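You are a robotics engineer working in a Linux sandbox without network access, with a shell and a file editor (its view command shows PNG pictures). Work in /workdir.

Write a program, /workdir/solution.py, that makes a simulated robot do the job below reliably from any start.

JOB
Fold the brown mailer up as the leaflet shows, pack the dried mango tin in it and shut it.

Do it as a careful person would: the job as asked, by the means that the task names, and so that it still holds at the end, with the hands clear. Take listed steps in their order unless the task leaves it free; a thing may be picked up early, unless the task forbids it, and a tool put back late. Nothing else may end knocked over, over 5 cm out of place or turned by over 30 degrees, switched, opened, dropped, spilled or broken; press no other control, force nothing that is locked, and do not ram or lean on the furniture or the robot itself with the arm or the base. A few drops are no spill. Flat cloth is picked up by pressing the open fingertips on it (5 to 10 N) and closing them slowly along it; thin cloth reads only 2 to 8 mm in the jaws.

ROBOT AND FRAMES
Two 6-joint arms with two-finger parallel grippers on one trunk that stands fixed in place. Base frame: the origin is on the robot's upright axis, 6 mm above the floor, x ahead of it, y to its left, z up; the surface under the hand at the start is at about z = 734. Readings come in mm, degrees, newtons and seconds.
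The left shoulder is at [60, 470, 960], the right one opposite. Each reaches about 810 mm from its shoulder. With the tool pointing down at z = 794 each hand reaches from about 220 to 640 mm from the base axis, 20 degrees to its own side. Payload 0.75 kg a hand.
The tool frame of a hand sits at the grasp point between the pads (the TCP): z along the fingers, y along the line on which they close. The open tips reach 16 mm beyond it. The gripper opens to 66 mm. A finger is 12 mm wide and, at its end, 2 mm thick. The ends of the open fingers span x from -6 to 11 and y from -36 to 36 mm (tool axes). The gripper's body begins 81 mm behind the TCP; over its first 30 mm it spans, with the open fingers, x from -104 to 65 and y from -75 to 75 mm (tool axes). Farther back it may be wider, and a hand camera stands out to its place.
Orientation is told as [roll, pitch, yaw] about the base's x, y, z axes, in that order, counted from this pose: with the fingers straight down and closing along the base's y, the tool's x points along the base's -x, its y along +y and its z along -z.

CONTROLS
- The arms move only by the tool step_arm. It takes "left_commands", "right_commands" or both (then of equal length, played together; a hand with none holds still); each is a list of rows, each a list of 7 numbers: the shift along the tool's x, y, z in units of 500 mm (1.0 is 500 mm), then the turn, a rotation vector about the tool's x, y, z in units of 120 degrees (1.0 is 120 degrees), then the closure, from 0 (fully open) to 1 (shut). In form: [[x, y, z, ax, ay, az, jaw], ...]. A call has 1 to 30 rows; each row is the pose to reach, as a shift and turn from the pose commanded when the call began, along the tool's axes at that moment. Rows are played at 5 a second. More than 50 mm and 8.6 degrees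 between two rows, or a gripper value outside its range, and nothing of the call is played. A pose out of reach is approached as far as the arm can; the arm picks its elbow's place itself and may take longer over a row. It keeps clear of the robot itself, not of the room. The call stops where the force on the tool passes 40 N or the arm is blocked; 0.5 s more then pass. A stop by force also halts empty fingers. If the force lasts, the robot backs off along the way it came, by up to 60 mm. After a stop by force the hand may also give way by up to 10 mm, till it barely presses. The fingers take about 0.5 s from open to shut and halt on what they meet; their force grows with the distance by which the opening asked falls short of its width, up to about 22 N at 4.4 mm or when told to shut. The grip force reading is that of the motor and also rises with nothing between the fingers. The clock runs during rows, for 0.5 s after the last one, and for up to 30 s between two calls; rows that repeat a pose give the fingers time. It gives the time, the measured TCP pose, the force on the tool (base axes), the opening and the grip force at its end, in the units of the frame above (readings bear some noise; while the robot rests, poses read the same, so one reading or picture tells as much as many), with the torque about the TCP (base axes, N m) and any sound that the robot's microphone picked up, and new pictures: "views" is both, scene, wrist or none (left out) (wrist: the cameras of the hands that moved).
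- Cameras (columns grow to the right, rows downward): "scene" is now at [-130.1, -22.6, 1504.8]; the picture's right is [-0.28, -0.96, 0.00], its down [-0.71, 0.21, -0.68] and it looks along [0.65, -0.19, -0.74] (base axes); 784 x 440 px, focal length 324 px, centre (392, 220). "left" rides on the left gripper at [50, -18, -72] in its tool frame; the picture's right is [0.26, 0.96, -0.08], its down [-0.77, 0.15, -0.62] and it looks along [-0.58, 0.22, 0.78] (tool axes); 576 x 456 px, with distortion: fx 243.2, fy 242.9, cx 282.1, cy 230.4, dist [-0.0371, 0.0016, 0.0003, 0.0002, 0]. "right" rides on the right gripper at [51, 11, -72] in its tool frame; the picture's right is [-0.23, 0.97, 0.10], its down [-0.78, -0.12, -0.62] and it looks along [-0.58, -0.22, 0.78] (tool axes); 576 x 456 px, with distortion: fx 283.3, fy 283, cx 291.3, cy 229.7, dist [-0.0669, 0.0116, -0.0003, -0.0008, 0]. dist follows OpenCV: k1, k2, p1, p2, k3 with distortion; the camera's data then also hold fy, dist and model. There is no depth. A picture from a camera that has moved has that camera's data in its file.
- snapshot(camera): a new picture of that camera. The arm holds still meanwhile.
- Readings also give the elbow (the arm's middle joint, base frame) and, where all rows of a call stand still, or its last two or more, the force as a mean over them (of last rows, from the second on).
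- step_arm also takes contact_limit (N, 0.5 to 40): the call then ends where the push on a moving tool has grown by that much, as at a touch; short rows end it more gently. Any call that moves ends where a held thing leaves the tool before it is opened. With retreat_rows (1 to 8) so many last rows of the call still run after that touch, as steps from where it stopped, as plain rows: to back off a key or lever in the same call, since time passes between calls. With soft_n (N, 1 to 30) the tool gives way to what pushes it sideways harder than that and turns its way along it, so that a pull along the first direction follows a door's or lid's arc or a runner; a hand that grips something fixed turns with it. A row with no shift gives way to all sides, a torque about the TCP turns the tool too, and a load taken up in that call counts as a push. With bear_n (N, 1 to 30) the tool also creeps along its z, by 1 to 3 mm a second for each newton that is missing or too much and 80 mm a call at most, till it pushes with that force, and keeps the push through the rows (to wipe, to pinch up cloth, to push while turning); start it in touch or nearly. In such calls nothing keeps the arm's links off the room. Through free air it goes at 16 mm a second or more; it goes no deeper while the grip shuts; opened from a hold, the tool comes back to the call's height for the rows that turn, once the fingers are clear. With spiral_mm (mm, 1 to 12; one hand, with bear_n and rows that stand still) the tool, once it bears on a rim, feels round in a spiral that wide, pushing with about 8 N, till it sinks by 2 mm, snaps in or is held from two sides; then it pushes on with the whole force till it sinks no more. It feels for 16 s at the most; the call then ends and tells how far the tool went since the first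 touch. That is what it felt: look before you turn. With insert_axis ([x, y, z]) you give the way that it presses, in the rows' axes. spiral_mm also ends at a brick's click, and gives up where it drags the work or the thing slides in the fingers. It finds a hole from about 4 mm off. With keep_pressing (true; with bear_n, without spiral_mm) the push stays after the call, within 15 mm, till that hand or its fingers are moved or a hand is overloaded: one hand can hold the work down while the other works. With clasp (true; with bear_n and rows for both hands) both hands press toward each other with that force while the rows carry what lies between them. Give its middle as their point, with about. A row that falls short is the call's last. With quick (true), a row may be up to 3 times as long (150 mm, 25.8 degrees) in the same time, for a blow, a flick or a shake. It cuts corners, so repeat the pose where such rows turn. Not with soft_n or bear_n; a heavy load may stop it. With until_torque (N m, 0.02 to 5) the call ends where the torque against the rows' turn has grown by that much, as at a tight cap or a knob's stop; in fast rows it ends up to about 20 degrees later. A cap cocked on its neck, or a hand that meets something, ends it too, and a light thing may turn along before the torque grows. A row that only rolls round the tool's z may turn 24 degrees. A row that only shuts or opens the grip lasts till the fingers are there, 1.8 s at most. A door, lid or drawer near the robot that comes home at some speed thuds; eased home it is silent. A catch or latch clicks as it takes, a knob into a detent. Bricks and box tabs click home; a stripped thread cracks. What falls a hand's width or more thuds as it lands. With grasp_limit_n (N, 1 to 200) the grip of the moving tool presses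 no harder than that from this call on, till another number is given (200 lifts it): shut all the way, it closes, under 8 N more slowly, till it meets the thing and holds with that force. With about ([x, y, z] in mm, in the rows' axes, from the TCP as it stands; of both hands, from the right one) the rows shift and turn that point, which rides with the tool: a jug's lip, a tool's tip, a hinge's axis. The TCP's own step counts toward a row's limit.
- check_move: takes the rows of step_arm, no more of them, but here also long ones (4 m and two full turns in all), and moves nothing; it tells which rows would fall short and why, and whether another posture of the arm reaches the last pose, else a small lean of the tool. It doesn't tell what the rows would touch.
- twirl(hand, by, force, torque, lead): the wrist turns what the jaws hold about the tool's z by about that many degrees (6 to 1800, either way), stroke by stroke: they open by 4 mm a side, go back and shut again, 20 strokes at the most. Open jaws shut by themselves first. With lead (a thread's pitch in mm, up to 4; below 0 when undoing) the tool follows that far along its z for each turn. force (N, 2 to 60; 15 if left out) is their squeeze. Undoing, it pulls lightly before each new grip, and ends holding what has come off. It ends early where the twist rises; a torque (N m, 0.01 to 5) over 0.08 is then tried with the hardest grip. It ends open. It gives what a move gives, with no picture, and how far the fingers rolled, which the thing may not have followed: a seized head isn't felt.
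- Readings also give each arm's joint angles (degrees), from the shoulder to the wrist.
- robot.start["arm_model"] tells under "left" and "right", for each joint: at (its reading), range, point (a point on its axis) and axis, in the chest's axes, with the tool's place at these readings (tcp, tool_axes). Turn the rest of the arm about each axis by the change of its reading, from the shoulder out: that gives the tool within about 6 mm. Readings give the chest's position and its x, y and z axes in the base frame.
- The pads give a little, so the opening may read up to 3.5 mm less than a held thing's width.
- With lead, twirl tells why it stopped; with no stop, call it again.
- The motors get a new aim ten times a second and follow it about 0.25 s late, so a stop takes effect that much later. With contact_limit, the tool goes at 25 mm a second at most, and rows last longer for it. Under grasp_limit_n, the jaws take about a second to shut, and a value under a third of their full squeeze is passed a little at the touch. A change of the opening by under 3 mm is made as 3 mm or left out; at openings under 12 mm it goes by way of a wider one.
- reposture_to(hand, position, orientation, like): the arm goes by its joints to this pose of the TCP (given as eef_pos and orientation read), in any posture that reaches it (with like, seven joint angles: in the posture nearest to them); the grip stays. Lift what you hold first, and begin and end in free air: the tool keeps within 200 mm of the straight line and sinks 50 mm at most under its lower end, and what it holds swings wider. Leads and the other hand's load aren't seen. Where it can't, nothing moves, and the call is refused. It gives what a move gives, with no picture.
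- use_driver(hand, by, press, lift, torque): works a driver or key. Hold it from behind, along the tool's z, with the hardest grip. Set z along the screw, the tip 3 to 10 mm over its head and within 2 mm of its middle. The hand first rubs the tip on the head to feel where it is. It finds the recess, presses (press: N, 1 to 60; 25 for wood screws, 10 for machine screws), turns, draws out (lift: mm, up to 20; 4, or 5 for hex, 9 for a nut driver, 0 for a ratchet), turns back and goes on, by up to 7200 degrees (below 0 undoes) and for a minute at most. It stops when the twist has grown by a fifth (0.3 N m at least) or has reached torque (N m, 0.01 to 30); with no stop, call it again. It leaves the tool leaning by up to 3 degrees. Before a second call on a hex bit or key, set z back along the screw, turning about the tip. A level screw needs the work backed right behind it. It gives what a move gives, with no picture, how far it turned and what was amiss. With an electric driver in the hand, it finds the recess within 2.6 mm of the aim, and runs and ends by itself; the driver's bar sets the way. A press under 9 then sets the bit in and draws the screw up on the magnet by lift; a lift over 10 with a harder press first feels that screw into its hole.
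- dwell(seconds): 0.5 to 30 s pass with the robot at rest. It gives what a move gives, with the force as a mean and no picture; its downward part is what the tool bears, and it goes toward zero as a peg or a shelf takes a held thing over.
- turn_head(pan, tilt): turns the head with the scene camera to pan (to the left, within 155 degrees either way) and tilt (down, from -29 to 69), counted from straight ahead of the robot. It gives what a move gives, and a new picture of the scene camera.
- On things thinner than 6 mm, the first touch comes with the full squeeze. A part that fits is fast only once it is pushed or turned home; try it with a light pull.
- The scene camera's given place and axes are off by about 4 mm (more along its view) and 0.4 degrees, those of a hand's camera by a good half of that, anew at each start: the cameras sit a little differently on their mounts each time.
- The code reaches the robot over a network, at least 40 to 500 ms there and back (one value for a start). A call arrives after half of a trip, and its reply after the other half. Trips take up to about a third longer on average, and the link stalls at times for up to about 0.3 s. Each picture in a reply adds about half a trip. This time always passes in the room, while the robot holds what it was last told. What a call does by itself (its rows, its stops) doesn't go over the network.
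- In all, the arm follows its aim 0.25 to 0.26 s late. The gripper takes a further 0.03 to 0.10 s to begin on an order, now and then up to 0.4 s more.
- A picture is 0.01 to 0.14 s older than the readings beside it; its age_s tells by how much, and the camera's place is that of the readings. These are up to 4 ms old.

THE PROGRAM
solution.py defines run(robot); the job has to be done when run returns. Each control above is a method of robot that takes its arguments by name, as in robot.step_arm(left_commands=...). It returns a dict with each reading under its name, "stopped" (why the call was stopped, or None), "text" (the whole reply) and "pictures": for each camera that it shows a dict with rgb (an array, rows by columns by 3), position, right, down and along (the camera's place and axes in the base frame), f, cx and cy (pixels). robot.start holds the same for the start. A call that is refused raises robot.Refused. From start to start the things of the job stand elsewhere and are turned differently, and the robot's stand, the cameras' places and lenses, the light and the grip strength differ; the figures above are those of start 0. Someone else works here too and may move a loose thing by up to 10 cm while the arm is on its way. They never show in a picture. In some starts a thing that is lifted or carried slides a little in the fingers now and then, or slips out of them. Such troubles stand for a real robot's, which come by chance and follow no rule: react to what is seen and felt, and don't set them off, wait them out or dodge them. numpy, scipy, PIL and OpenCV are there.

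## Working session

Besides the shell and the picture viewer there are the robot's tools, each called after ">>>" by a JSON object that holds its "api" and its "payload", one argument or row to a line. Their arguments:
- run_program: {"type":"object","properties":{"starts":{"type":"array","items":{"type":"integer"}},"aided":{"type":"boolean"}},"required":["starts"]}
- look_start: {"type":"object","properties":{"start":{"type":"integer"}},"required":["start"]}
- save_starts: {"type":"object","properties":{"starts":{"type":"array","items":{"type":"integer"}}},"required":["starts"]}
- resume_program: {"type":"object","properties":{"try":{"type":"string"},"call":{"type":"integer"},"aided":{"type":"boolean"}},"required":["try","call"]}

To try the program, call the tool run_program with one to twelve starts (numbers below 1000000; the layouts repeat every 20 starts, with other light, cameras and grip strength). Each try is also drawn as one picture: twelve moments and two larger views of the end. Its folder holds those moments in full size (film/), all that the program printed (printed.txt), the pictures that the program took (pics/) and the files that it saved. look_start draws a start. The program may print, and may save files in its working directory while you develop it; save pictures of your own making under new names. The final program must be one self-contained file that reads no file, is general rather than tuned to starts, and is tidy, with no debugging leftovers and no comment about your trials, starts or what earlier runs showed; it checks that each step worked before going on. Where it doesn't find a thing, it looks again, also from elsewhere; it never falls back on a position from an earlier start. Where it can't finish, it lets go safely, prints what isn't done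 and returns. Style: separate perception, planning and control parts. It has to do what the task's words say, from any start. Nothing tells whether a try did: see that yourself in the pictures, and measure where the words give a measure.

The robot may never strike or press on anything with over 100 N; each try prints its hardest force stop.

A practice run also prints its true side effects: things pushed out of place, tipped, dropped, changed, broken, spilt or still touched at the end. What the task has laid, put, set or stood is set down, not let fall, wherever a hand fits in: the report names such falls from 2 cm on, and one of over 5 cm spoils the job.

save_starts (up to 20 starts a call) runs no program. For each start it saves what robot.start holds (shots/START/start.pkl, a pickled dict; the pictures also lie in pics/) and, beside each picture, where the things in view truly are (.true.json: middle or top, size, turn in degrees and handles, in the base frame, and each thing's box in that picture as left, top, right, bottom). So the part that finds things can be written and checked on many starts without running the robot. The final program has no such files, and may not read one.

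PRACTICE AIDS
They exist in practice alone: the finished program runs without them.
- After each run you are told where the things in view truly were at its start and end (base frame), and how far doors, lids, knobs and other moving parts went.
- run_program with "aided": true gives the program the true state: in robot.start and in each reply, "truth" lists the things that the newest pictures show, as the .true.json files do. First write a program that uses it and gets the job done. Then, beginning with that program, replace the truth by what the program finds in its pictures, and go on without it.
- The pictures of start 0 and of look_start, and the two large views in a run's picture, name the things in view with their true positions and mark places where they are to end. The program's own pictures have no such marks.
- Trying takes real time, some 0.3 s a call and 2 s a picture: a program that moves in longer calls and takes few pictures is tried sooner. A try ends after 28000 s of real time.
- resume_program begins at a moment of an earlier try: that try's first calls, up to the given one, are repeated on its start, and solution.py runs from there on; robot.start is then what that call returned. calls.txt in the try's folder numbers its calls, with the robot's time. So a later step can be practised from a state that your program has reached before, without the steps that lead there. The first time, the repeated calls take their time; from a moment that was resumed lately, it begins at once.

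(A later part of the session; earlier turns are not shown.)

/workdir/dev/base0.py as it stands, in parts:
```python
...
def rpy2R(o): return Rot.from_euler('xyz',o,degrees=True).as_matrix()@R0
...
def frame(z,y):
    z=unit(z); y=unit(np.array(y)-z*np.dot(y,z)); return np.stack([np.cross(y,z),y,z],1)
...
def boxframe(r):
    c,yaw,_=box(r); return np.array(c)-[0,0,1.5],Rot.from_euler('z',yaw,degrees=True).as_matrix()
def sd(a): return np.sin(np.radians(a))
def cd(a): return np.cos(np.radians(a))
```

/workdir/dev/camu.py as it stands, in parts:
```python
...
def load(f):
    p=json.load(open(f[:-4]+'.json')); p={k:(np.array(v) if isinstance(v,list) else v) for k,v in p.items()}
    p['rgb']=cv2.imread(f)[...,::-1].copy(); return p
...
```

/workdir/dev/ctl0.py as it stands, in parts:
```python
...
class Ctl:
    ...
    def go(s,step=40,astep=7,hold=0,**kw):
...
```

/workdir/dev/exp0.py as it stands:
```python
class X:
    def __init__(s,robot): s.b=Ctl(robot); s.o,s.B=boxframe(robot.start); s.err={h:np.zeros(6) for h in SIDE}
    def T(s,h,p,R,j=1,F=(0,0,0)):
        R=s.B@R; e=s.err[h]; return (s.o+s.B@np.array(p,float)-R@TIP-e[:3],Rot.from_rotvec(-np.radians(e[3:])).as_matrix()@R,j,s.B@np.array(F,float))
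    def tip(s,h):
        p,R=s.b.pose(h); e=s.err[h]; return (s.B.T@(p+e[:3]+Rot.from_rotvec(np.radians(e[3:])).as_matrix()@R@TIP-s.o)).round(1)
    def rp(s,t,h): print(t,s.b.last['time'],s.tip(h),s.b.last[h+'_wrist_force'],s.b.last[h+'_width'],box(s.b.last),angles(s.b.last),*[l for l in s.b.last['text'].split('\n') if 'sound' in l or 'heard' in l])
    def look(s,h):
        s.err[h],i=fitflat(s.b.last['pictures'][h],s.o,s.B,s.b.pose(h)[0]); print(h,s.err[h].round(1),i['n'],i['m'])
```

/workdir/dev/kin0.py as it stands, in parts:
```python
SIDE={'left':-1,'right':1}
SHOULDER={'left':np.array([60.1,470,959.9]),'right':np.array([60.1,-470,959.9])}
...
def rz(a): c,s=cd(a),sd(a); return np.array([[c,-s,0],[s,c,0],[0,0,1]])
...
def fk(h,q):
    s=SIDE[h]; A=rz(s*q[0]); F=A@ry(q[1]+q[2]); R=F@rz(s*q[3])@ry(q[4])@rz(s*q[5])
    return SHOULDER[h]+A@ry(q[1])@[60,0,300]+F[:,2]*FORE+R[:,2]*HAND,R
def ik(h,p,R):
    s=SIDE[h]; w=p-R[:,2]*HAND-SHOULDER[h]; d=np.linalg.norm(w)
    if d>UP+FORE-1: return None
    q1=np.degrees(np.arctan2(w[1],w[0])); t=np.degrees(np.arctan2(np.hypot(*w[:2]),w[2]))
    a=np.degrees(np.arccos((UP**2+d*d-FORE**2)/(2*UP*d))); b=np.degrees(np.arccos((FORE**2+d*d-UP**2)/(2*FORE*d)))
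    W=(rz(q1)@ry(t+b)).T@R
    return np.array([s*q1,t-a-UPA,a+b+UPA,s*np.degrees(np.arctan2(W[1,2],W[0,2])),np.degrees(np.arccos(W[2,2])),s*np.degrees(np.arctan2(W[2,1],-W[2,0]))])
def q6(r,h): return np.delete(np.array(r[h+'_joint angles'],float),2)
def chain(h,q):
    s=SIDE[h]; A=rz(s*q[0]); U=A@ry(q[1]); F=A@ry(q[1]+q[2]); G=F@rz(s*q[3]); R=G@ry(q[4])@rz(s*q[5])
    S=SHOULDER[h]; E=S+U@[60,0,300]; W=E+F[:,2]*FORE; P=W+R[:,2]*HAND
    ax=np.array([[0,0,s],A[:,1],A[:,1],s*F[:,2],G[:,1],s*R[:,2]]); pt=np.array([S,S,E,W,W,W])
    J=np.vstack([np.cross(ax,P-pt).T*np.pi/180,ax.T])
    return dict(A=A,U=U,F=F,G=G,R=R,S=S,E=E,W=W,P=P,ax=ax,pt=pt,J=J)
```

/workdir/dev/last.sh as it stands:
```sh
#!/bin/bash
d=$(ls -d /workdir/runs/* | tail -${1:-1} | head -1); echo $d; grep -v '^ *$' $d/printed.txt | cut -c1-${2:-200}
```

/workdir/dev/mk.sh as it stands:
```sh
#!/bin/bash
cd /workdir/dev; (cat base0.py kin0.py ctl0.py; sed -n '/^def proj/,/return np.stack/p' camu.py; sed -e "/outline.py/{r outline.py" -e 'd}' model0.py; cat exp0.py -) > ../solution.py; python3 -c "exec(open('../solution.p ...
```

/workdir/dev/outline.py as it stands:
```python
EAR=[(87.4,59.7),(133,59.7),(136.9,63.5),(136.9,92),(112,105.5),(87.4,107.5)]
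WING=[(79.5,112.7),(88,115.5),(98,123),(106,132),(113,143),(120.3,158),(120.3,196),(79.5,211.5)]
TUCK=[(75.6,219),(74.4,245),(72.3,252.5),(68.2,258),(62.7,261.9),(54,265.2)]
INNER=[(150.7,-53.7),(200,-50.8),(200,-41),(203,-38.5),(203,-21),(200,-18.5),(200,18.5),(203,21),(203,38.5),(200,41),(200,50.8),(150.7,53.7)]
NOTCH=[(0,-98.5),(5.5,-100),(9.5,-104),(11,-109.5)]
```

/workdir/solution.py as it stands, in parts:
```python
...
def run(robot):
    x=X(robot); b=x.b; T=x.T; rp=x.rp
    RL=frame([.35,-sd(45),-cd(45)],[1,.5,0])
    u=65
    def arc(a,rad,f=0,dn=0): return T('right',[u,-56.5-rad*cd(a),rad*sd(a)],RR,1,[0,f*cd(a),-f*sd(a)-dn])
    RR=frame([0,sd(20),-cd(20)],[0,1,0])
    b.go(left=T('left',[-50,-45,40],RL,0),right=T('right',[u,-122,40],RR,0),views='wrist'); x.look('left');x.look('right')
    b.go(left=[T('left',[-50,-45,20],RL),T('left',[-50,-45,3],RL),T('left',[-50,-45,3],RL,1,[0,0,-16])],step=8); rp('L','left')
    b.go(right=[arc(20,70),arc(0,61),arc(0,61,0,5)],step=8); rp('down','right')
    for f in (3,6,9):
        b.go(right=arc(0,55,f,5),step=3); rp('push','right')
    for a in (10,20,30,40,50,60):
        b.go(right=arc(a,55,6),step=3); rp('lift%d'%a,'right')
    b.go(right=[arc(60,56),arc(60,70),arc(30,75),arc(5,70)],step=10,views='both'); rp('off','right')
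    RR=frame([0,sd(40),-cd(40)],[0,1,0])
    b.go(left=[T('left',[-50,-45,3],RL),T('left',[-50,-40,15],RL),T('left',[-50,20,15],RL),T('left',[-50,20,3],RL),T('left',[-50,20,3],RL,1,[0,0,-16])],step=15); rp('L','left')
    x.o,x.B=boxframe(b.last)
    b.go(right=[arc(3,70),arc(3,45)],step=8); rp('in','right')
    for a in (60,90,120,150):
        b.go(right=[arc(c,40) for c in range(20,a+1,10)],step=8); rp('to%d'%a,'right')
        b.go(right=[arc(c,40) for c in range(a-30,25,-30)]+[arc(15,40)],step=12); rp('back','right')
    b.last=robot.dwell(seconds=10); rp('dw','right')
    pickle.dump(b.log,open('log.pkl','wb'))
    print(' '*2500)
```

>>> {"api": "run_program", "payload": {
  "starts": [5],
  "aided": true
}}

```text
start 5: the program ran to its end; ended at 65 s after 24 calls; force stops 0; side effects: mailer is still touched; picture: runs/011_start5/film.png
truly, at the start (base frame, mm): brown mailer middle [377.0, 143.0, 748.0], turned -20.0 degrees; dried mango tin middle [458.0, -100.0, 763.0], turned -47.0 degrees; brown mailer inside top [378.0, 147.0, 749.0], turned -20.0 degrees; brown mailer lid middle [432.0, 298.0, 748.0], turned to -0.0 degrees (shut 90.0, open 0.0); brown mailer tuck flap middle [458.0, 371.0, 748.0], turned to -0.0 degrees (shut 90.0, open 0.0); brown mailer left lid wing middle [340.0, 332.0, 748.0], turned to 0.0 degrees (shut 90.0, open 0.0); brown mailer back wall middle [405.0, 221.0, 748.0], turned to -0.0 degrees (shut 90.0, open 0.0); brown mailer right lid wing middle [526.0, 266.0, 748.0], turned to 0.0 degrees (shut 90.0, open 0.0); brown mailer left back ear middle [299.0, 257.0, 748.0], turned to 0.0 degrees (shut 90.0, open 0.0); brown mailer right back ear middle [510.0, 182.0, 748.0], turned to 0.0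 degrees (shut 90.0, open 0.0); brown mailer left outer wall middle [266.0, 182.0, 748.0], turned to -0.0 degrees (shut 90.0, open 0.0); brown mailer right outer wall middle [488.0, 103.0, 748.0], turned to -0.0 degrees (shut 90.0, open 0.0); brown mailer left wall top middle [238.0, 192.0, 748.0], turned to -0.0 degrees (shut 90.0, open 0.0); brown mailer front wall middle [349.0, 65.0, 748.0], turned to 0.0 degrees (shut 90.0, open 0.0); brown mailer right wall top middle [516.0, 93.0, 748.0], turned to 0.0 degrees (shut 90.0, open 0.0); brown mailer left inner wall middle [211.0, 202.0, 748.0], turned to -0.0 degrees (shut 90.0, open 0.0)
truly, at the end (base frame, mm): brown mailer middle [376.0, 147.0, 748.0], turned -17.0 degrees; dried mango tin middle [460.0, -97.0, 763.0], turned -50.0 degrees; brown mailer inside top [377.0, 151.0, 749.0], turned -17.0 degrees; brown mailer right front ear middle [459.0, 36.0, 748.0], turned to 0.0 degrees (shut 90.0, open 0.0); brown mailer back wall middle [401.0, 226.0, 748.0], turned to 0.0 degrees (shut 90.0, open 0.0); brown mailer left outer wall middle [264.0, 182.0, 748.0], turned to 0.0 degrees (shut 90.0, open 0.0); brown mailer front wall middle [352.0, 68.0, 748.0], turned to 0.4 degrees (shut 90.0, open 0.0); brown mailer left back ear middle [293.0, 258.0, 748.0], turned to 0.0 degrees (shut 90.0, open 0.0); brown mailer left wall top middle [236.0, 191.0, 748.0], turned to -0.0 degrees (shut 90.0, open 0.0); brown mailer right outer wall middle [489.0, 112.0, 748.0], turned to 0.0 degrees (shut 90.0, open 0.0); brown mailer right wall top middle [517.0, 103.0, 748.0], turned to -0.0 degrees (shut 90.0, open 0.0); brown mailer left front ear middle [245.0, 102.0, 748.0], turned to 0.0 degrees (shut 90.0, open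 0.0); brown mailer left inner wall middle [208.0, 199.0, 748.0], turned to -0.0 degrees (shut 90.0, open 0.0); brown mailer lid middle [425.0, 304.0, 748.0], turned to -0.0 degrees (shut 90.0, open 0.0); brown mailer left lid wing middle [331.0, 334.0, 748.0], turned to 0.0 degrees (shut 90.0, open 0.0); brown mailer right inner wall middle [545.0, 95.0, 748.0], turned to -0.0 degrees (shut 90.0, open 0.0)
truly, parts that move: brown mailer lid turns from 90 (shut) to 0 (open) degrees: -0 at the start, -0 to -0 on the way, -0 at the end; brown mailer tuck flap turns from 90 (shut) to 0 (open) degrees: -0 at the start, -0 to -0 on the way, -0 at the end; brown mailer left lid wing turns from 90 (shut) to 0 (open) degrees: 0 at the start, 0 to 0 on the way, 0 at the end; brown mailer back wall turns from 90 (shut) to 0 (open) degrees: -0 at the start, -0 to -0 on the way, 0 at the end; brown mailer right lid wing turns from 90 (shut) to 0 (open) degrees: 0 at the start, 0 to 0 on the way, 0 at the end; brown mailer left back ear turns from 90 (shut) to 0 (open) degrees: 0 at the start, 0 to 0 on the way, 0 at the end; brown mailer right back ear turns from 90 (shut) to 0 (open) degrees: 0 at the start, 0 to 0 on the way, 0 at the end; brown mailer left outer wall turns from 90 (shut) to 0 (open) degrees: -0 at the start, -0 to -0 on the way, 0 at the end
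```

```bash
/workdir/dev/last.sh
```

```text
/workdir/runs/011_start5
left [ 7.1 -2.1 -0.1 -0.9 -0.   0.4] 106 108
right [-4.3 -3.1  3.1  1.9  2.1 -2.9] 83 83
L 7.2 [-44.4 -40.8   4.8] [-2.3, 1.2, 25.5] 0.0 ([377.0, 143.0, 748.0], -20.0, 0) 
down 9.9 [  64.2 -119.1   -0. ] [-5.6, -8.0, 7.6] 0.0 ([377.0, 143.0, 748.0], -20.0, 0) 
push 11.2 [  64.8 -112.7    0.2] [-9.4, -13.0, 8.9] 0.0 ([377.0, 143.0, 748.0], -20.0, 0) 
push 12.3 [  64.9 -111.6    0.3] [-5.3, -11.4, 10.0] 0.0 ([377.0, 143.0, 748.0], -19.0, 0) 
push 13.4 [  60.6 -106.6    0.2] [-3.1, -7.4, 2.7] 0.0 ([376.0, 147.0, 748.0], -17.0, 0) 
lift10 15.1 [  53.9 -102.1    9.9] [-0.8, 0.0, -3.9] 0.0 ([376.0, 147.0, 748.0], -17.0, 0) 
lift20 16.7 [  53.5 -101.6   16.4] [1.1, 1.1, -4.3] 0.0 ([376.0, 147.0, 748.0], -17.0, 0) 
lift30 18.4 [ 54.3 -99.1  22.1] [-0.1, 0.3, -4.6] 0.0 ([376.0, 147.0, 748.0], -17.0, 0) 
lift40 20.1 [ 56.  -93.9  34. ] [-6.0, -7.1, 1.8] 0.0 ([376.0, 147.0, 748.0], -17.0, 0) 
lift50 21.9 [ 57.4 -89.5  38.1] [-6.0, -7.7, 1.9] 0.0 ([376.0, 147.0, 748.0], -17.0, 0) 
lift60 23.7 [ 58.5 -83.3  40.8] [-3.2, -6.1, 2.1] 0.0 ([376.0, 147.0, 748.0], -17.0, 0) 
off 27.0 [  64.4 -125.4    8.7] [0.1, 1.5, 2.8] 0.0 ([376.0, 147.0, 748.0], -17.0, 0) 
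L 31.8 [-43.2  23.6   4.4] [-0.6, 0.3, 25.0] 0.0 ([376.0, 147.0, 748.0], -17.0, 0) 
in 34.1 [ 65.9 -99.7   6.1] [-5.6, -6.1, 5.8] 0.0 ([376.0, 147.0, 748.0], -17.0, 0) 
to60 36.2 [ 64.8 -76.9  35.4] [-4.7, -4.5, 1.7] 0.0 ([376.0, 147.0, 748.0], -17.0, 0) 
back 37.7 [ 63.5 -95.5  12.4] [0.8, 1.2, 2.4] 0.0 ([376.0, 147.0, 748.0], -17.0, 0) 
to90 40.1 [ 64.6 -56.8  40.9] [-5.7, -6.6, 2.2] 0.0 ([376.0, 147.0, 748.0], -17.0, 0) 
back 42.0 [ 62.9 -95.3  11.4] [2.0, 1.3, 2.2] 0.0 ([376.0, 147.0, 748.0], -17.0, 0) 
to120 45.1 [ 65.  -36.5  36.1] [-6.5, -7.5, 1.9] 0.0 ([376.0, 147.0, 748.0], -17.0, 0) 
back 47.4 [ 63.3 -93.8  12.6] [0.7, 1.2, 2.2] 0.0 ([376.0, 147.0, 748.0], -17.0, 0) 
to150 51.1 [ 64.4 -21.1  20.6] [-7.0, -8.2, 2.7] 0.0 ([376.0, 147.0, 748.0], -17.0, 0) 
back 53.8 [ 61.9 -94.2  11.9] [1.5, 2.1, 1.4] 0.0 ([376.0, 147.0, 748.0], -17.0, 0) 
dw 64.7 [ 62.7 -94.6  11.3] [1.4, 1.8, 1.5] 0.0 ([376.0, 147.0, 748.0], -17.0, 0) 
```

```bash
cd /workdir; sed -i 's/RL=frame(\[.35,-sd(45),-cd(45)\],\[1,.5,0\])/RL=frame([0,-sd(45),-cd(45)],[1,0,0])/; s/    u=65/    u=-47/; s/for f in (3,6,9)/for f in (4,7)/; s/arc(a,55,6)/arc(a,55,5)/' solution.py
```

```text
(no output)
```

>>> {"api": "run_program", "payload": {
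  "starts": [5],
  "aided": true
}}

```text
start 5: the program ran to its end; ended at 65 s after 23 calls; force stops 0; side effects: mailer is still touched; picture: runs/012_start5/film.png
truly, at the start (base frame, mm): brown mailer middle [377.0, 143.0, 748.0], turned -20.0 degrees; dried mango tin middle [458.0, -100.0, 763.0], turned -47.0 degrees; brown mailer inside top [378.0, 147.0, 749.0], turned -20.0 degrees; brown mailer lid middle [432.0, 298.0, 748.0], turned to -0.0 degrees (shut 90.0, open 0.0); brown mailer tuck flap middle [458.0, 371.0, 748.0], turned to -0.0 degrees (shut 90.0, open 0.0); brown mailer left lid wing middle [340.0, 332.0, 748.0], turned to 0.0 degrees (shut 90.0, open 0.0); brown mailer back wall middle [405.0, 221.0, 748.0], turned to -0.0 degrees (shut 90.0, open 0.0); brown mailer right lid wing middle [526.0, 266.0, 748.0], turned to 0.0 degrees (shut 90.0, open 0.0); brown mailer left back ear middle [299.0, 257.0, 748.0], turned to 0.0 degrees (shut 90.0, open 0.0); brown mailer right back ear middle [510.0, 182.0, 748.0], turned to 0.0 degrees (shut 90.0, open 0.0); brown mailer left outer wall middle [266.0, 182.0, 748.0], turned to -0.0 degrees (shut 90.0, open 0.0); brown mailer right outer wall middle [488.0, 103.0, 748.0], turned to -0.0 degrees (shut 90.0, open 0.0); brown mailer left wall top middle [238.0, 192.0, 748.0], turned to -0.0 degrees (shut 90.0, open 0.0); brown mailer front wall middle [349.0, 65.0, 748.0], turned to 0.0 degrees (shut 90.0, open 0.0); brown mailer right wall top middle [516.0, 93.0, 748.0], turned to 0.0 degrees (shut 90.0, open 0.0); brown mailer left inner wall middle [211.0, 202.0, 748.0], turned to -0.0 degrees (shut 90.0, open 0.0)
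truly, at the end (base frame, mm): brown mailer middle [379.0, 141.0, 748.0], turned -19.0 degrees; dried mango tin middle [458.0, -100.0, 763.0], turned -47.0 degrees; brown mailer inside top [381.0, 144.0, 749.0], turned -19.0 degrees; brown mailer front wall middle [352.0, 63.0, 748.0], turned to 0.2 degrees (shut 90.0, open 0.0); brown mailer back wall middle [407.0, 219.0, 748.0], turned to 0.0 degrees (shut 90.0, open 0.0); brown mailer left outer wall middle [268.0, 180.0, 748.0], turned to 0.0 degrees (shut 90.0, open 0.0); brown mailer left back ear middle [301.0, 255.0, 748.0], turned to 0.0 degrees (shut 90.0, open 0.0); brown mailer left front ear middle [246.0, 101.0, 748.0], turned to 0.0 degrees (shut 90.0, open 0.0); brown mailer left wall top middle [240.0, 190.0, 748.0], turned to -0.0 degrees (shut 90.0, open 0.0); brown mailer left inner wall middle [213.0, 199.0, 748.0], turned to -0.0 degrees (shut 90.0, open 0.0); brown mailer left lid wing middle [341.0, 330.0, 748.0], turned to 0.0 degrees (shut 90.0, open 0.0); brown mailer lid middle [434.0, 296.0, 748.0], turned to -0.0 degrees (shut 90.0, open 0.0); brown mailer right front ear middle [458.0, 26.0, 748.0], turned to 0.0 degrees (shut 90.0, open 0.0); brown mailer right back ear middle [512.0, 180.0, 748.0], turned to 0.0 degrees (shut 90.0, open 0.0); brown mailer right outer wall middle [490.0, 101.0, 748.0], turned to 0.0 degrees (shut 90.0, open 0.0); brown mailer right lid wing middle [527.0, 264.0, 748.0], turned to 0.0 degrees (shut 90.0, open 0.0)
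truly, parts that move: brown mailer lid turns from 90 (shut) to 0 (open) degrees: -0 at the start, -0 to -0 on the way, -0 at the end; brown mailer tuck flap turns from 90 (shut) to 0 (open) degrees: -0 at the start, -0 to -0 on the way, -0 at the end; brown mailer left lid wing turns from 90 (shut) to 0 (open) degrees: 0 at the start, 0 to 0 on the way, 0 at the end; brown mailer back wall turns from 90 (shut) to 0 (open) degrees: -0 at the start, -0 to -0 on the way, 0 at the end; brown mailer right lid wing turns from 90 (shut) to 0 (open) degrees: 0 at the start, 0 to 0 on the way, 0 at the end; brown mailer left back ear turns from 90 (shut) to 0 (open) degrees: 0 at the start, 0 to 0 on the way, 0 at the end; brown mailer right back ear turns from 90 (shut) to 0 (open) degrees: 0 at the start, 0 to 0 on the way, 0 at the end; brown mailer left outer wall turns from 90 (shut) to 0 (open) degrees: -0 at the start, -0 to -0 on the way, 0 at the end
```

```bash
/workdir/dev/last.sh
```

```text
/workdir/runs/012_start5
left [ 5.7 -1.5 -0.1 -1.2  1.  -0.3] 81 81
right [ 1.  -5.1 -0.2  2.8  2.4 -2.8] 117 117
L 7.9 [-47.8 -43.5   4.5] [-5.6, 7.9, 29.6] 0.0 ([378.0, 141.0, 748.0], -19.0, 0) 
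down 10.6 [ -46.6 -120.4   -2.5] [-3.8, -8.5, 4.7] 0.0 ([378.0, 141.0, 748.0], -19.0, 0) 
push 12.0 [ -46.4 -114.    -2.6] [-5.6, -12.2, 5.2] 0.0 ([378.0, 141.0, 748.0], -19.0, 0) 
push 13.1 [ -46.4 -113.6   -2.6] [-6.1, -15.6, 9.0] 0.0 ([378.0, 141.0, 748.0], -19.0, 0) 
lift10 14.8 [ -46.5 -113.8   -1.6] [-2.4, -7.1, -5.8] 0.0 ([378.0, 141.0, 748.0], -19.0, 0) fw=1
lift20 16.6 [ -49.6 -105.4   18.5] [0.9, 0.7, -2.8] 0.0 ([378.0, 141.0, 748.0], -19.0, 0) 
lift30 18.2 [ -49.6 -100.7   26.7] [-0.4, -0.2, -2.7] 0.0 ([378.0, 141.0, 748.0], -19.0, 0) 
lift40 19.9 [-49.  -97.1  33.3] [-2.7, -7.6, 1.3] 0.0 ([379.0, 141.0, 748.0], -19.0, 0) 
lift50 21.6 [-49.6 -91.   40. ] [-3.2, -8.3, 0.8] 0.0 ([379.0, 141.0, 748.0], -19.0, 0) 
lift60 23.3 [-48.6 -85.1  43.9] [-4.3, -8.0, 1.6] 0.0 ([379.0, 141.0, 748.0], -19.0, 0) 
off 26.6 [ -47.  -125.6    7.8] [-0.3, 1.2, 1.9] 0.0 ([379.0, 141.0, 748.0], -19.0, 0) 
L 31.7 [-47.5  21.6   4.1] [-5.7, 4.6, 29.9] 0.0 ([379.0, 141.0, 748.0], -19.0, 0) 
in 34.0 [ -46.4 -101.7    4.8] [-3.8, -4.8, 3.1] 0.0 ([379.0, 141.0, 748.0], -19.0, 0) 
to60 36.1 [-46.3 -77.6  35.2] [-2.6, -6.0, 1.1] 0.0 ([379.0, 141.0, 748.0], -19.0, 0) 
back 37.6 [-46.5 -93.8  14.4] [0.4, 0.9, 3.0] 0.0 ([379.0, 141.0, 748.0], -19.0, 0) 
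to90 40.1 [-47.2 -56.1  41.9] [-2.6, -7.2, 1.3] 0.0 ([379.0, 141.0, 748.0], -19.0, 0) 
back 41.9 [-47.5 -94.2  13.5] [0.8, 1.1, 2.1] 0.0 ([379.0, 141.0, 748.0], -19.0, 0) 
to120 45.0 [-46.8 -35.8  35.3] [-3.8, -7.7, 2.4] 0.0 ([379.0, 141.0, 748.0], -19.0, 0) 
back 47.3 [-47.7 -93.4  14. ] [0.6, 0.6, 0.9] 0.0 ([379.0, 141.0, 748.0], -19.0, 0) 
to150 51.0 [-45.7 -22.7  20.4] [-2.6, -8.3, 1.7] 0.0 ([379.0, 141.0, 748.0], -19.0, 0) 
back 53.8 [-46.  -95.3  11.5] [0.6, 0.6, 1.4] 0.0 ([379.0, 141.0, 748.0], -19.0, 0) 
dw 64.6 [-45.2 -95.7  11.3] [0.8, -0.7, 0.8] 0.0 ([379.0, 141.0, 748.0], -19.0, 0) 
```

```bash
cd /workdir/dev; ./mk.sh <<'E'
def ang(r,n): return next((t['now'] for t in r['truth'] if t['name'].endswith(n)),None)
def run(robot):
    x=X(robot); b=x.b; T=x.T; rp=x.rp
    RL=frame([0,-sd(45),-cd(45)],[1,0,0])
    u=-30
    def arc(a,rad,f=0,dn=0): return T('right',[u,-56.5-rad*cd(a),rad*sd(a)],RR,1,[0,f*cd(a),-f*sd(a)-dn])
    RR=frame([0,sd(20),-cd(20)],[0,1,0])
    b.go(left=T('left',[u,-45,40],RL,0),right=T('right',[u,-122,40],RR,0),views='wrist'); x.look('left');x.look('right')
    b.go(left=[T('left',[u,-45,20],RL),T('left',[u,-45,3],RL),T('left',[u,-45,3],RL,1,[0,0,-16])],step=8); rp('L','left')
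    for tilt,f in ((20,5),(30,9),(20,9),(20,13),(12,13)):
        x.o,x.B=boxframe(b.last)
        RR=frame([0,sd(tilt),-cd(tilt)],[0,1,0])
        b.go(right=[arc(20,70),arc(0,61),arc(0,61,0,5)],step=8)
        b.go(right=[arc(0,55,4,5),arc(0,55,f,5)],step=3); rp('push %d %d'%(tilt,f),'right')
        for a in (4,8,12,16,20,25,30,40,50,60):
            b.go(right=arc(a,55,f),step=3); fw=ang(b.last,'front wall'); print(' ',a,fw,x.tip('right'),(x.B.T@b.last['right_wrist_force']).round(1))
            if a>10 and fw<1 and x.tip('right')[2]>6: break
        if fw>20: break
    b.go(right=[arc(60,56),arc(60,70),arc(30,75),arc(5,70)],step=10,views='both'); rp('off','right')
    if ang(b.last,'front wall')>8:
        RR=frame([0,sd(40),-cd(40)],[0,1,0])
        b.go(left=[T('left',[u,-45,3],RL),T('left',[u,-40,15],RL),T('left',[u,10,15],RL),T('left',[u,10,3],RL),T('left',[u,10,3],RL,1,[0,0,-12])],step=15); rp('L','left')
        x.o,x.B=boxframe(b.last)
        b.go(right=[arc(3,70),arc(3,45)],step=8); rp('in','right')
        for a in (60,90,120,150):
            b.go(right=[arc(c,40) for c in range(20,a+1,10)],step=8); rp('to%d'%a,'right')
            b.go(right=[arc(c,40) for c in range(a-30,25,-30)]+[arc(15,40)],step=12); rp('back','right')
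        b.last=robot.dwell(seconds=10); rp('dw','right')
    print(' '*2500)
E
```

```text
(no output)
```

>>> {"api": "run_program", "payload": {
  "starts": [5],
  "aided": true
}}

```text
start 5: the program ran to its end; ended at 62 s after 34 calls; force stops 1, the hardest at 40 N; side effects: none; picture: runs/013_start5/film.png
truly, at the start (base frame, mm): brown mailer middle [377.0, 143.0, 748.0], turned -20.0 degrees; dried mango tin middle [458.0, -100.0, 763.0], turned -47.0 degrees; brown mailer inside top [378.0, 147.0, 749.0], turned -20.0 degrees; brown mailer lid middle [432.0, 298.0, 748.0], turned to -0.0 degrees (shut 90.0, open 0.0); brown mailer tuck flap middle [458.0, 371.0, 748.0], turned to -0.0 degrees (shut 90.0, open 0.0); brown mailer left lid wing middle [340.0, 332.0, 748.0], turned to 0.0 degrees (shut 90.0, open 0.0); brown mailer back wall middle [405.0, 221.0, 748.0], turned to -0.0 degrees (shut 90.0, open 0.0); brown mailer right lid wing middle [526.0, 266.0, 748.0], turned to 0.0 degrees (shut 90.0, open 0.0); brown mailer left back ear middle [299.0, 257.0, 748.0], turned to 0.0 degrees (shut 90.0, open 0.0); brown mailer right back ear middle [510.0, 182.0, 748.0], turned to 0.0 degrees (shut 90.0, open 0.0); brown mailer left outer wall middle [266.0, 182.0, 748.0], turned to -0.0 degrees (shut 90.0, open 0.0); brown mailer right outer wall middle [488.0, 103.0, 748.0], turned to -0.0 degrees (shut 90.0, open 0.0); brown mailer left wall top middle [238.0, 192.0, 748.0], turned to -0.0 degrees (shut 90.0, open 0.0); brown mailer front wall middle [349.0, 65.0, 748.0], turned to 0.0 degrees (shut 90.0, open 0.0); brown mailer right wall top middle [516.0, 93.0, 748.0], turned to 0.0 degrees (shut 90.0, open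 0.0); brown mailer left inner wall middle [211.0, 202.0, 748.0], turned to -0.0 degrees (shut 90.0, open 0.0)
truly, at the end (base frame, mm): brown mailer middle [384.0, 148.0, 748.0], turned -20.0 degrees; dried mango tin middle [458.0, -100.0, 763.0], turned -47.0 degrees; brown mailer inside top [385.0, 152.0, 750.0], turned -20.0 degrees; brown mailer front wall middle [355.0, 70.0, 748.0], turned to 0.0 degrees (shut 90.0, open 0.0); brown mailer left outer wall middle [274.0, 188.0, 748.0], turned to 0.0 degrees (shut 90.0, open 0.0); brown mailer left front ear middle [250.0, 110.0, 748.0], turned to 0.0 degrees (shut 90.0, open 0.0); brown mailer left wall top middle [246.0, 199.0, 748.0], turned to -0.0 degrees (shut 90.0, open 0.0); brown mailer back wall middle [413.0, 226.0, 748.0], turned to -0.0 degrees (shut 90.0, open 0.0); brown mailer left back ear middle [307.0, 263.0, 748.0], turned to 0.0 degrees (shut 90.0, open 0.0); brown mailer right front ear middle [461.0, 32.0, 748.0], turned to 0.0 degrees (shut 90.0, open 0.0); brown mailer left inner wall middle [218.0, 209.0, 748.0], turned to -0.0 degrees (shut 90.0, open 0.0); brown mailer right outer wall middle [494.0, 107.0, 748.0], turned to 0.1 degrees (shut 90.0, open 0.0); brown mailer right wall top middle [522.0, 97.0, 748.0], turned to 0.0 degrees (shut 90.0, open 0.0); brown mailer right back ear middle [517.0, 186.0, 748.0], turned to 0.0 degrees (shut 90.0, open 0.0); brown mailer lid middle [441.0, 302.0, 748.0], turned to 0.0 degrees (shut 90.0, open 0.0); brown mailer left lid wing middle [348.0, 337.0, 748.0], turned to 0.0 degrees (shut 90.0, open 0.0)
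truly, parts that move: brown mailer lid turns from 90 (shut) to 0 (open) degrees: -0 at the start, -0 to -0 on the way, 0 at the end; brown mailer tuck flap turns from 90 (shut) to 0 (open) degrees: -0 at the start, -0 to -0 on the way, -0 at the end; brown mailer left lid wing turns from 90 (shut) to 0 (open) degrees: 0 at the start, 0 to 0 on the way, 0 at the end; brown mailer back wall turns from 90 (shut) to 0 (open) degrees: -0 at the start, -0 to -0 on the way, -0 at the end; brown mailer right lid wing turns from 90 (shut) to 0 (open) degrees: 0 at the start, 0 to 0 on the way, 0 at the end; brown mailer left back ear turns from 90 (shut) to 0 (open) degrees: 0 at the start, 0 to 0 on the way, 0 at the end; brown mailer right back ear turns from 90 (shut) to 0 (open) degrees: 0 at the start, 0 to 0 on the way, 0 at the end; brown mailer left outer wall turns from 90 (shut) to 0 (open) degrees: -0 at the start, -0 to 0.1 on the way, 0 at the end
```

```bash
/workdir/dev/last.sh
```

```text
/workdir/runs/013_start5
left [ 5.4 -2.1  0.1 -0.9  1.  -0.6] 84 84
right [ 0.6 -5.1 -0.1  2.8  2.4 -2.8] 109 111
L 7.9 [-28.2 -42.7   4.5] [-6.7, 7.5, 29.3] 0.0 ([377.0, 142.0, 748.0], -20.0, 0) 
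push 20 5 12.1 [ -30.6 -112.2   -2.6] [-4.5, -9.7, 3.6] 0.0 ([377.0, 142.0, 748.0], -20.0, 0) 
  4 0.0 [ -30.8 -112.2   -2.7] [ 0.1 -4.1 -4.3]
  8 1.4 [ -30.7 -112.3   -1.4] [ 0.3 -5.3 -5.9]
  12 4.6 [ -30.7 -112.1    1.7] [-0.6 -3.6 -7. ]
  16 0.6 [ -32.6 -105.1   14. ] [ 0.1  0.3 -4.4]
push 30 9 21.6 [ -31.4 -112.    -2.5] [-4.4, -10.7, 2.7] 0.0 ([377.0, 142.0, 748.0], -20.0, 0) 
  4 0.3 [ -31.5 -111.7   -2.6] [-0.2 -9.7 -4.4]
  8 1.7 [ -31.4 -111.9   -1.1] [ 0.9 -8.4 -6.9]
  12 3.8 [ -31.3 -111.5    0.7] [ 1.7 -6.1 -6.2]
  16 6.9 [ -31.2 -111.4    3.4] [ 1.3 -6.8 -6.9]
  20 0.3 [ -33.9 -100.9   21.5] [ 0.7  0.1 -4.3]
push 20 9 32.5 [ -32.4 -112.4   -2.4] [-7.4, -15.8, 3.6] 0.0 ([378.0, 142.0, 748.0], -20.0, 0) 
  4 0.9 [ -32.3 -112.    -1.8] [ -0.3 -16.3  -3.6]
  8 1.0 [ -32.2 -111.9   -1.7] [  0.  -12.   -4.3]
  12 2.1 [ -32.2 -111.9   -0.6] [  0.4 -10.5  -6.3]
  16 5.2 [ -32.  -111.9    2.3] [ -0.3 -10.9  -5.9]
  20 6.9 [ -31.9 -111.6    3.7] [ 0.6 -6.3 -6.9]
  25 0.2 [-33.7 -98.7  22.9] [ 0.1  1.2 -2.9]
push 20 13 44.7 [ -29.8 -110.1   -2.1] [-7.9, -20.1, 4.2] 0.0 ([379.0, 144.0, 748.0], -20.0, 0) 
  4 0.1 [ -29.7 -108.9   -2. ] [  0.6 -14.3  -4.5]
  8 0.5 [ -30.  -106.9    1.3] [ 1.   4.3 -7. ]
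  12 0.5 [-38.8 -92.6  21.1] [ 0.3 -0.6 -5.1]
STOP stopped in row 5 (left hand): the force on the tool passed its limit at 40 N (the readings are from after the stop); the commanded pose is now the measured one
push 12 13 53.6 [ -30.2 -109.8   -2.4] [-1.1, -1.6, -0.1] 0.0 ([384.0, 148.0, 748.0], -20.0, 0) 
  4 0.0 [ -29.7 -106.9    5.9] [ 0.6  1.1 -3.8]
  8 0.0 [ -29.5 -107.5    7.7] [ 0.4  1.1 -4.1]
  12 0.0 [ -29.8 -108.1    9.1] [ 0.2  1.4 -5.1]
off 61.3 [ -20.9 -141.9    4.4] [-0.1, 0.7, 2.4] 0.0 ([384.0, 148.0, 748.0], -20.0, 0) 
```

```bash
cd /workdir/dev; cat > t8.py <<'E'
exec(open('base0.py').read()); exec(open('kin0.py').read())
import glob
from scipy.optimize import least_squares
np.set_printoptions(precision=2,suppress=True,linewidth=200,sign=' ',floatmode='fixed')
D=[]
def add(h,r,cmd,tag):
    q=ik(h,np.array(r[h+'_eef_pos']),rpy2R(r[h+'_orientation'])); qc=ik(h,*cmd); qr=q6(r,h)
    if abs(qr[4])<12: return
    f=lambda q:min((q,q*[1,1,1,1,-1,1]-[0,0,0,180*np.sign(q[3]),0,180*np.sign(q[5])]),key=lambda v:abs(v-qr).sum())
    q=f(q);qc=f(qc)
    if abs(q-qr).max()>1: return
    D.append((chain(h,q),q-qc,np.array(r[h+'_wrist_force']),np.array(r[h+'_torque']),tag,r['time'],h,q))
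for f in pickle.load(open('fits.pkl','rb')): add(f['h'],f['r'],f['cmd'][f['h']],'7')
for g in sorted(glob.glob('../runs/0[01]*_start5/log.pkl')):
    for e in pickle.load(open(g,'rb')): add(e['h'],e['r'],e['cmd'],g[8:11])
print(len(D))
for d in D:
    if d[4]=='009' and d[5]<34:
        c=d[0]; tm=c['J'].T@np.r_[d[2]/1e3*180/np.pi,d[3]]; print(d[6][0],d[5],d[7].round().astype(int),'lag',d[1],'tau',tm,d[3])
for w in (1e-4,.3,1,3):
    X=[];Y=[]
    for c,l,F,T,*_ in D:
        Jv=c['J'][:3]*180/np.pi/1e3; P=np.linalg.inv(Jv@Jv.T+(w*.1)**2*np.eye(3))@Jv
        X.append(np.c_[P*np.radians(l),P[:,[1,2,4]]]);Y.append(F)
    X=np.vstack(X);Y=np.concatenate(Y); t=np.linalg.lstsq(X,Y,rcond=None)[0]; print(w,t,np.std(Y-X@t),np.std(Y))
E
python3 t8.py
```

```text
199
l 4.1 [  20   34  106   57   57 -130] lag [-0.02 -0.47  0.21 -0.59 -0.23  0.76] tau [ 0.91 -0.07  1.69 -0.53  0.97 -0.06] [ 0.14 -0.13 -0.01]
r 4.1 [ 63  38  89   6  29  79] lag [-0.08 -0.61 -0.09 -0.14  0.16 -0.14] tau [-0.09 -1.15 -0.91 -0.04 -0.23 -0.04] [-0.14  0.04  0.04]
l 7.5 [  20   39  106   59   53 -135] lag [-0.09 -1.98 -0.54  0.59  2.13  0.56] tau [ 0.42 -9.72 -0.74  1.08  4.40  0.16] [-0.20  0.35 -0.03]
r 10.4 [ 64  44  86   3  26  78] lag [-0.06 -1.30 -0.20 -0.23 -0.49  0.44] tau [ 0.28 -4.15 -1.35  0.11 -0.02  0.04] [-0.02  0.05 -0.03]
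r 12.4 [ 64  45  83   2  27  79] lag [-0.46 -0.57  0.77 -0.39  1.20  0.40] tau [-0.72 -1.37  3.79 -0.13  2.71 -0.02] [-0.27  0.21  0.06]
r 14.1 [ 64  45  83   2  28  79] lag [-0.42  1.88  0.94 -0.19  0.88 -0.01] tau [-0.66  4.23  4.57 -0.20  1.87 -0.05] [ 0.07 -0.08  0.03]
r 15.8 [ 64  45  82   2  30  79] lag [-0.48  1.83  0.83 -0.04  1.01 -0.26] tau [-0.70  4.72  4.71 -0.24  1.88 -0.06] [ 0.03 -0.09  0.03]
r 17.5 [ 64  44  82   2  31  79] lag [-0.52  1.82  1.51  0.19  0.16 -0.57] tau [-0.74  4.65  4.90 -0.22  2.02 -0.04] [ 0.03 -0.04  0.03]
r 19.2 [ 64  44  80   2  34  79] lag [-0.58  0.95  1.55  0.11  0.95 -0.41] tau [-0.19  3.85  7.13 -0.18  3.75 -0.07] [-0.12  0.01  0.06]
r 20.9 [ 64  45  78   1  36  80] lag [-0.31 -0.14  1.79 -0.35  1.04 -0.07] tau [ 0.14  3.05  8.41 -0.16  4.84 -0.01] [-0.16 -0.17 -0.07]
r 22.5 [ 65  46  75   2  39  80] lag [-0.03 -0.05  1.89 -0.04  1.15 -0.05] tau [ 0.30  3.51  9.31 -0.00  5.47 -0.06] [-0.02  0.09  0.09]
r 25.8 [ 64  42  88   2  26  78] lag [ 0.19 -0.60 -0.41 -0.68  0.52  0.68] tau [ 0.21 -1.13 -0.64 -0.05 -0.03 -0.06] [-0.24  0.03  0.04]
r 30.2 [ 64  43  87  18  12  64] lag [-0.11 -0.42  0.26 -0.83  0.23  1.21] tau [ 0.25  0.38  1.61  0.04  0.64  0.06] [ 0.17 -0.07 -0.08]
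0.0001 [ 38.73 134.50 191.03 -22.78 153.86   0.00   0.74  -0.50   2.52] 3.127287625663218 6.048542235684216
0.3 [ 39.38 136.15 194.27 -21.02 155.91   0.00   0.74  -0.50   2.55] 3.132473327106451 6.048542235684216
1 [ 45.36 151.43 225.81  -1.67 175.53   0.00   0.73  -0.51   2.78] 3.195023770036881 6.048542235684216
3 [  75.95  225.31  431.20  178.98  293.71    0.00    0.09    0.30    3.38] 3.772160301010332 6.048542235684216
```

```bash
cd /workdir/dev; ./mk.sh <<'E'
def run(robot):
    x=X(robot); b=x.b; z=x.o[2]; log=[]; rng=np.random.default_rng(0)
    P={'left':(np.array([380,150,z+90]),rpy2R([0,0,-45])),'right':(np.array([400,-60,z+90]),rpy2R([15,-15,50]))}
    b.go(**{h:(*P[h],1,np.zeros(3)) for h in P})
    cur={h:ik(h,*b.cmd[h]) for h in P}
    def jm(Q,n,tag):
        args={}
        for h in Q:
            p0,Ra=b.cmd[h]; rows=[fk(h,cur[h]+(Q[h]-cur[h])*k/n) for k in range(1,n+1)]
            args[h+'_commands']=[[*map(float,Ra.T@(p-p0)/500),*map(float,np.degrees(Rot.from_matrix(Ra.T@R).as_rotvec())/120),1.] for p,R in rows]
            b.cmd[h]=rows[-1]; cur[h]=Q[h]
        b.last=robot.step_arm(**args); log.append(dict(tag=tag,n=n,qc=dict(cur),r={k:v for k,v in b.last.items() if k!='pictures'}))
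        if b.last['stopped']: print(b.last['stopped'])
    q0=dict(cur)
    for k in [*range(1,7),*range(5,-7,-1),*range(-5,3)]: jm({h:q0[h]+.45*k for h in P},2,'tri')
    for k in range(2): jm(dict(cur),10,'wait')
    for k in range(36): jm({h:q0[h]+rng.uniform(-1,1,6)*[2,2.8,2.8,3,3,3] for h in P},int(rng.choice([3,6,12])),'rnd')
    pickle.dump(log,open('log.pkl','wb'))
    for dz in (30,22,18,14,10,6,2,-2,2,6,10,14,18,22,26,30,34,16,4):
        jm({h:ik(h,P[h][0]+[0,0,dz-90],P[h][1]) for h in P},6 if dz==30 else 2,'z%d'%dz)
    for d in ((3,0),(6,0),(0,0),(-3,0),(-6,0),(0,0),(0,8),(0,16),(0,0),(0,-8),(0,-16),(0,0)):
        jm({h:ik(h,P[h][0]+rz(SIDE[h]*cur[h][0])@[*d,4-90],P[h][1]) for h in P},2,'l%d,%d'%d)
    pickle.dump(log,open('log.pkl','wb'))
    print(' '*2500)
E
```

```text
(no output)
```

>>> {"api": "run_program", "payload": {
  "starts": [0],
  "aided": true
}}

```text
start 0: the program ran to its end; ended at 173 s after 96 calls; force stops 0; side effects: mailer is still touched; picture: runs/014_start0/film.png
truly, at the start (base frame, mm): brown mailer middle [366.0, 130.0, 735.0], turned 48.0 degrees; dried mango tin middle [428.0, -286.0, 751.0], turned -156.0 degrees; brown mailer inside top [363.0, 133.0, 737.0], turned 48.0 degrees; brown mailer right outer wall middle [444.0, 217.0, 735.0], turned to -0.0 degrees (shut 90.0, open 0.0); brown mailer right wall top middle [464.0, 240.0, 735.0], turned to 0.0 degrees (shut 90.0, open 0.0); brown mailer right back ear middle [380.0, 268.0, 735.0], turned to 0.0 degrees (shut 90.0, open 0.0); brown mailer right inner wall middle [484.0, 261.0, 735.0], turned to 0.0 degrees (shut 90.0, open 0.0); brown mailer right front ear middle [501.0, 159.0, 735.0], turned to -0.0 degrees (shut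 90.0, open 0.0); brown mailer back wall middle [304.0, 185.0, 735.0], turned to -0.0 degrees (shut 90.0, open 0.0); brown mailer front wall middle [427.0, 75.0, 735.0], turned to 0.0 degrees (shut 90.0, open 0.0); brown mailer right lid wing middle [308.0, 314.0, 735.0], turned to 0.0 degrees (shut 90.0, open 0.0); brown mailer lid middle [243.0, 240.0, 735.0], turned to -0.0 degrees (shut 90.0, open 0.0); brown mailer left front ear middle [351.0, -8.0, 735.0], turned to -0.0 degrees (shut 90.0, open 0.0); brown mailer left outer wall middle [287.0, 42.0, 735.0], turned to -0.0 degrees (shut 90.0, open 0.0); brown mailer left back ear middle [230.0, 101.0, 735.0], turned to 0.0 degrees (shut 90.0, open 0.0); brown mailer left inner wall middle [247.0, -2.0, 735.0], turned to 0.0 degrees (shut 90.0, open 0.0)
truly, at the end (base frame, mm): brown mailer middle [372.0, 123.0, 735.0], turned 48.0 degrees; dried mango tin middle [428.0, -286.0, 751.0], turned -156.0 degrees; brown mailer inside top [369.0, 126.0, 737.0], turned 48.0 degrees; brown mailer left front ear middle [358.0, -15.0, 735.0], turned to 0.0 degrees (shut 90.0, open 0.0); brown mailer back wall middle [311.0, 178.0, 735.0], turned to 0.0 degrees (shut 90.0, open 0.0); brown mailer right outer wall middle [451.0, 210.0, 735.0], turned to 0.1 degrees (shut 90.0, open 0.0); brown mailer front wall middle [434.0, 68.0, 735.0], turned to 0.0 degrees (shut 90.0, open 0.0); brown mailer right back ear middle [387.0, 261.0, 735.0], turned to 0.0 degrees (shut 90.0, open 0.0); brown mailer right wall top middle [471.0, 232.0, 735.0], turned to -0.0 degrees (shut 90.0, open 0.0); brown mailer right front ear middle [508.0, 152.0, 735.0], turned to 0.0 degrees (shut 90.0, open 0.0); brown mailer left outer wall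 middle [294.0, 36.0, 735.0], turned to 0.0 degrees (shut 90.0, open 0.0); brown mailer right inner wall middle [491.0, 254.0, 735.0], turned to -0.0 degrees (shut 90.0, open 0.0); brown mailer left wall top middle [274.0, 13.0, 735.0], turned to 0.0 degrees (shut 90.0, open 0.0); brown mailer left inner wall middle [254.0, -8.0, 735.0], turned to 0.0 degrees (shut 90.0, open 0.0); brown mailer lid middle [250.0, 233.0, 735.0], turned to -0.0 degrees (shut 90.0, open 0.0); brown mailer left back ear middle [237.0, 94.0, 735.0], turned to 0.0 degrees (shut 90.0, open 0.0)
truly, parts that move: brown mailer right outer wall turns from 90 (shut) to 0 (open) degrees: -0 at the start, -0 to 0.1 on the way, 0.1 at the end; brown mailer right wall top turns from 90 (shut) to 0 (open) degrees: 0 at the start, 0 to 0 on the way, -0 at the end; brown mailer right back ear turns from 90 (shut) to 0 (open) degrees: 0 at the start, 0 to 0 on the way, 0 at the end; brown mailer right inner wall turns from 90 (shut) to 0 (open) degrees: 0 at the start, 0 to 0 on the way, -0 at the end; brown mailer right front ear turns from 90 (shut) to 0 (open) degrees: -0 at the start, -0 to -0 on the way, 0 at the end; brown mailer back wall turns from 90 (shut) to 0 (open) degrees: -0 at the start, -0 to -0 on the way, 0 at the end; brown mailer front wall turns from 90 (shut) to 0 (open) degrees: 0 at the start, 0 to 0 on the way, 0 at the end; brown mailer right lid wing turns from 90 (shut) to 0 (open) degrees: 0 at the start, 0 to 0 on the way, 0 at the end
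```

```bash
cd /workdir/dev; ./last.sh; cat > t9.py <<'E'
exec(open('base0.py').read()); exec(open('kin0.py').read())
np.set_printoptions(precision=2,suppress=True,linewidth=200,sign=' ',floatmode='fixed')
L=pickle.load(open('../runs/014_start0/log.pkl','rb'))
im=np.full((900,1600,3),255,'u1')
for c,h in enumerate(SIDE):
    Q=np.array([ik(h,np.array(e['r'][h+'_eef_pos']),rpy2R(e['r'][h+'_orientation'])) for e in L]); C=np.array([e['qc'][h] for e in L])
    for j in range(6):
        y0=75+150*j; 
        for yy in(-1,0,1): cv2.line(im,(0,y0+yy*40),(1600,y0+yy*40),(200,200,200))
        for k in range(1,64):
            d=C[k,j]-C[k-1,j]; col=(0,0,255) if d>0 else (255,0,0)
            p=(c*800+k*12,int(y0-40*(Q[k,j]-C[k,j]))); cv2.line(im,(p[0]-12,int(y0-40*(Q[k-1,j]-C[k-1,j]))),p,(150,150,150)); cv2.circle(im,p,int(2+abs(d)),col,-1 if L[k]['n']<10 else 1)
    if h=='right':
      for k in range(64,len(L)):
        A=rz(SIDE[h]*Q[k,0]); print(L[k]['tag'],(A.T@(np.array(L[k]['r'][h+'_eef_pos'])-SHOULDER[h])).round(1),(A.T@L[k]['r'][h+'_wrist_force']).round(),(Q[k]-C[k]).round(1)[:5].tolist())
cv2.imwrite('/tmp/a.png',im)
E
python3 t9.py
```

```text
/workdir/runs/014_start0
z30 [ 532.80   57.50 -190.90] [-1.00  0.00  2.00] [0.1, -0.3, -0.6, 0.2, 0.5]
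z22 [ 532.80   56.20 -199.20] [-2.00 -0.00  2.00] [0.1, -0.3, -0.6, -0.4, 0.5]
z18 [ 532.30   56.20 -202.90] [-2.00 -0.00  2.00] [0.1, -0.4, -0.6, -0.5, 0.7]
z14 [ 532.40   56.20 -206.90] [-2.00 -0.00  2.00] [0.1, -0.4, -0.5, -0.4, 0.5]
z10 [ 532.30   56.20 -208.70] [-3.00 -1.00  6.00] [0.1, -0.7, -0.4, -0.5, 0.7]
z6 [ 532.70   56.60 -208.80] [-6.00 -1.00 10.00] [0.1, -1.2, -0.3, -0.5, 0.9]
z2 [ 532.90   57.20 -208.80] [-14.00  -1.00  18.00] [-0.0, -1.6, -0.3, -0.4, 1.4]
z-2 [ 532.90   57.80 -208.90] [-19.00  -3.00  25.00] [-0.1, -2.2, -0.1, -0.3, 1.6]
z2 [ 532.90   57.80 -208.90] [-15.00  -2.00  23.00] [-0.1, -1.6, -0.3, -0.2, 1.4]
z6 [ 532.80   57.70 -208.80] [-11.00  -2.00  18.00] [-0.0, -1.1, -0.3, 0.1, 0.9]
z10 [ 532.80   57.30 -208.70] [-8.00 -1.00 14.00] [0.0, -0.6, -0.4, 0.1, 0.6]
z14 [ 532.70   57.00 -208.50] [-3.00  0.00  7.00] [0.1, -0.1, -0.6, 0.1, 0.4]
z18 [ 532.60   57.00 -208.50] [ 7.00  0.00  1.00] [0.1, 0.4, -0.6, 0.3, -0.0]
z22 [ 531.40   56.30 -208.40] [ 6.00 -1.00 -2.00] [0.1, 0.8, -0.8, -0.1, 0.1]
z26 [ 528.90   56.10 -208.50] [ 7.00  0.00 -4.00] [0.1, 1.2, -0.6, -0.2, 0.0]
z30 [ 528.10   56.10 -206.10] [ 7.00  0.00 -5.00] [0.1, 1.3, -0.4, -0.1, -0.1]
z34 [ 528.10   56.00 -202.50] [ 7.00  0.00 -5.00] [0.1, 1.3, -0.5, -0.2, -0.0]
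z16 [ 531.20   56.20 -204.80] [-3.00  0.00  3.00] [0.1, -0.5, -0.2, -0.4, 0.5]
z4 [ 531.60   57.20 -208.80] [-12.00  -3.00  18.00] [-0.0, -1.5, 0.0, -0.3, 1.1]
l3,0 [ 533.30   57.40 -208.80] [-17.00  -2.00  19.00] [-0.1, -1.7, 0.3, -0.1, 1.1]
l6,0 [ 536.90   57.40 -208.80] [-20.00  -2.00  20.00] [-0.0, -1.6, 0.1, -0.2, 1.1]
l0,0 [ 536.70   57.20 -208.80] [-1.00 -1.00 15.00] [0.0, -1.1, -0.8, -0.1, 0.7]
l-3,0 [ 536.40   57.20 -208.60] [ 4.00 -1.00 12.00] [0.0, -0.9, -1.2, 0.2, 0.4]
l-6,0 [ 536.50   57.00 -208.40] [ 10.00   0.00  10.00] [0.1, -0.7, -1.6, 0.3, 0.1]
l0,0 [ 536.70   56.90 -208.50] [-6.00 -1.00 13.00] [0.1, -1.3, -0.3, 0.3, -0.1]
l0,8 [ 537.10   56.10 -208.50] [-12.00  -2.00  16.00] [-0.8, -1.2, -0.6, -0.2, 0.6]
l0,16 [ 537.20   55.50 -208.60] [-5.00 -4.00 17.00] [-1.7, -1.2, -0.6, -0.2, 0.8]
l0,0 [ 537.00   56.60 -208.50] [-5.00 -1.00 12.00] [0.1, -1.2, -0.7, -0.2, 0.4]
l0,-8 [ 536.80   57.50 -208.50] [-4.00  2.00 10.00] [0.9, -1.2, -0.6, 0.1, 0.1]
l0,-16 [ 536.50   58.50 -208.50] [-2.00  3.00  8.00] [1.8, -1.2, -0.6, 0.4, -0.1]
l0,0 [ 536.70   58.00 -208.50] [-4.00  1.00 14.00] [-0.1, -1.1, -0.7, 0.4, 0.6]
```

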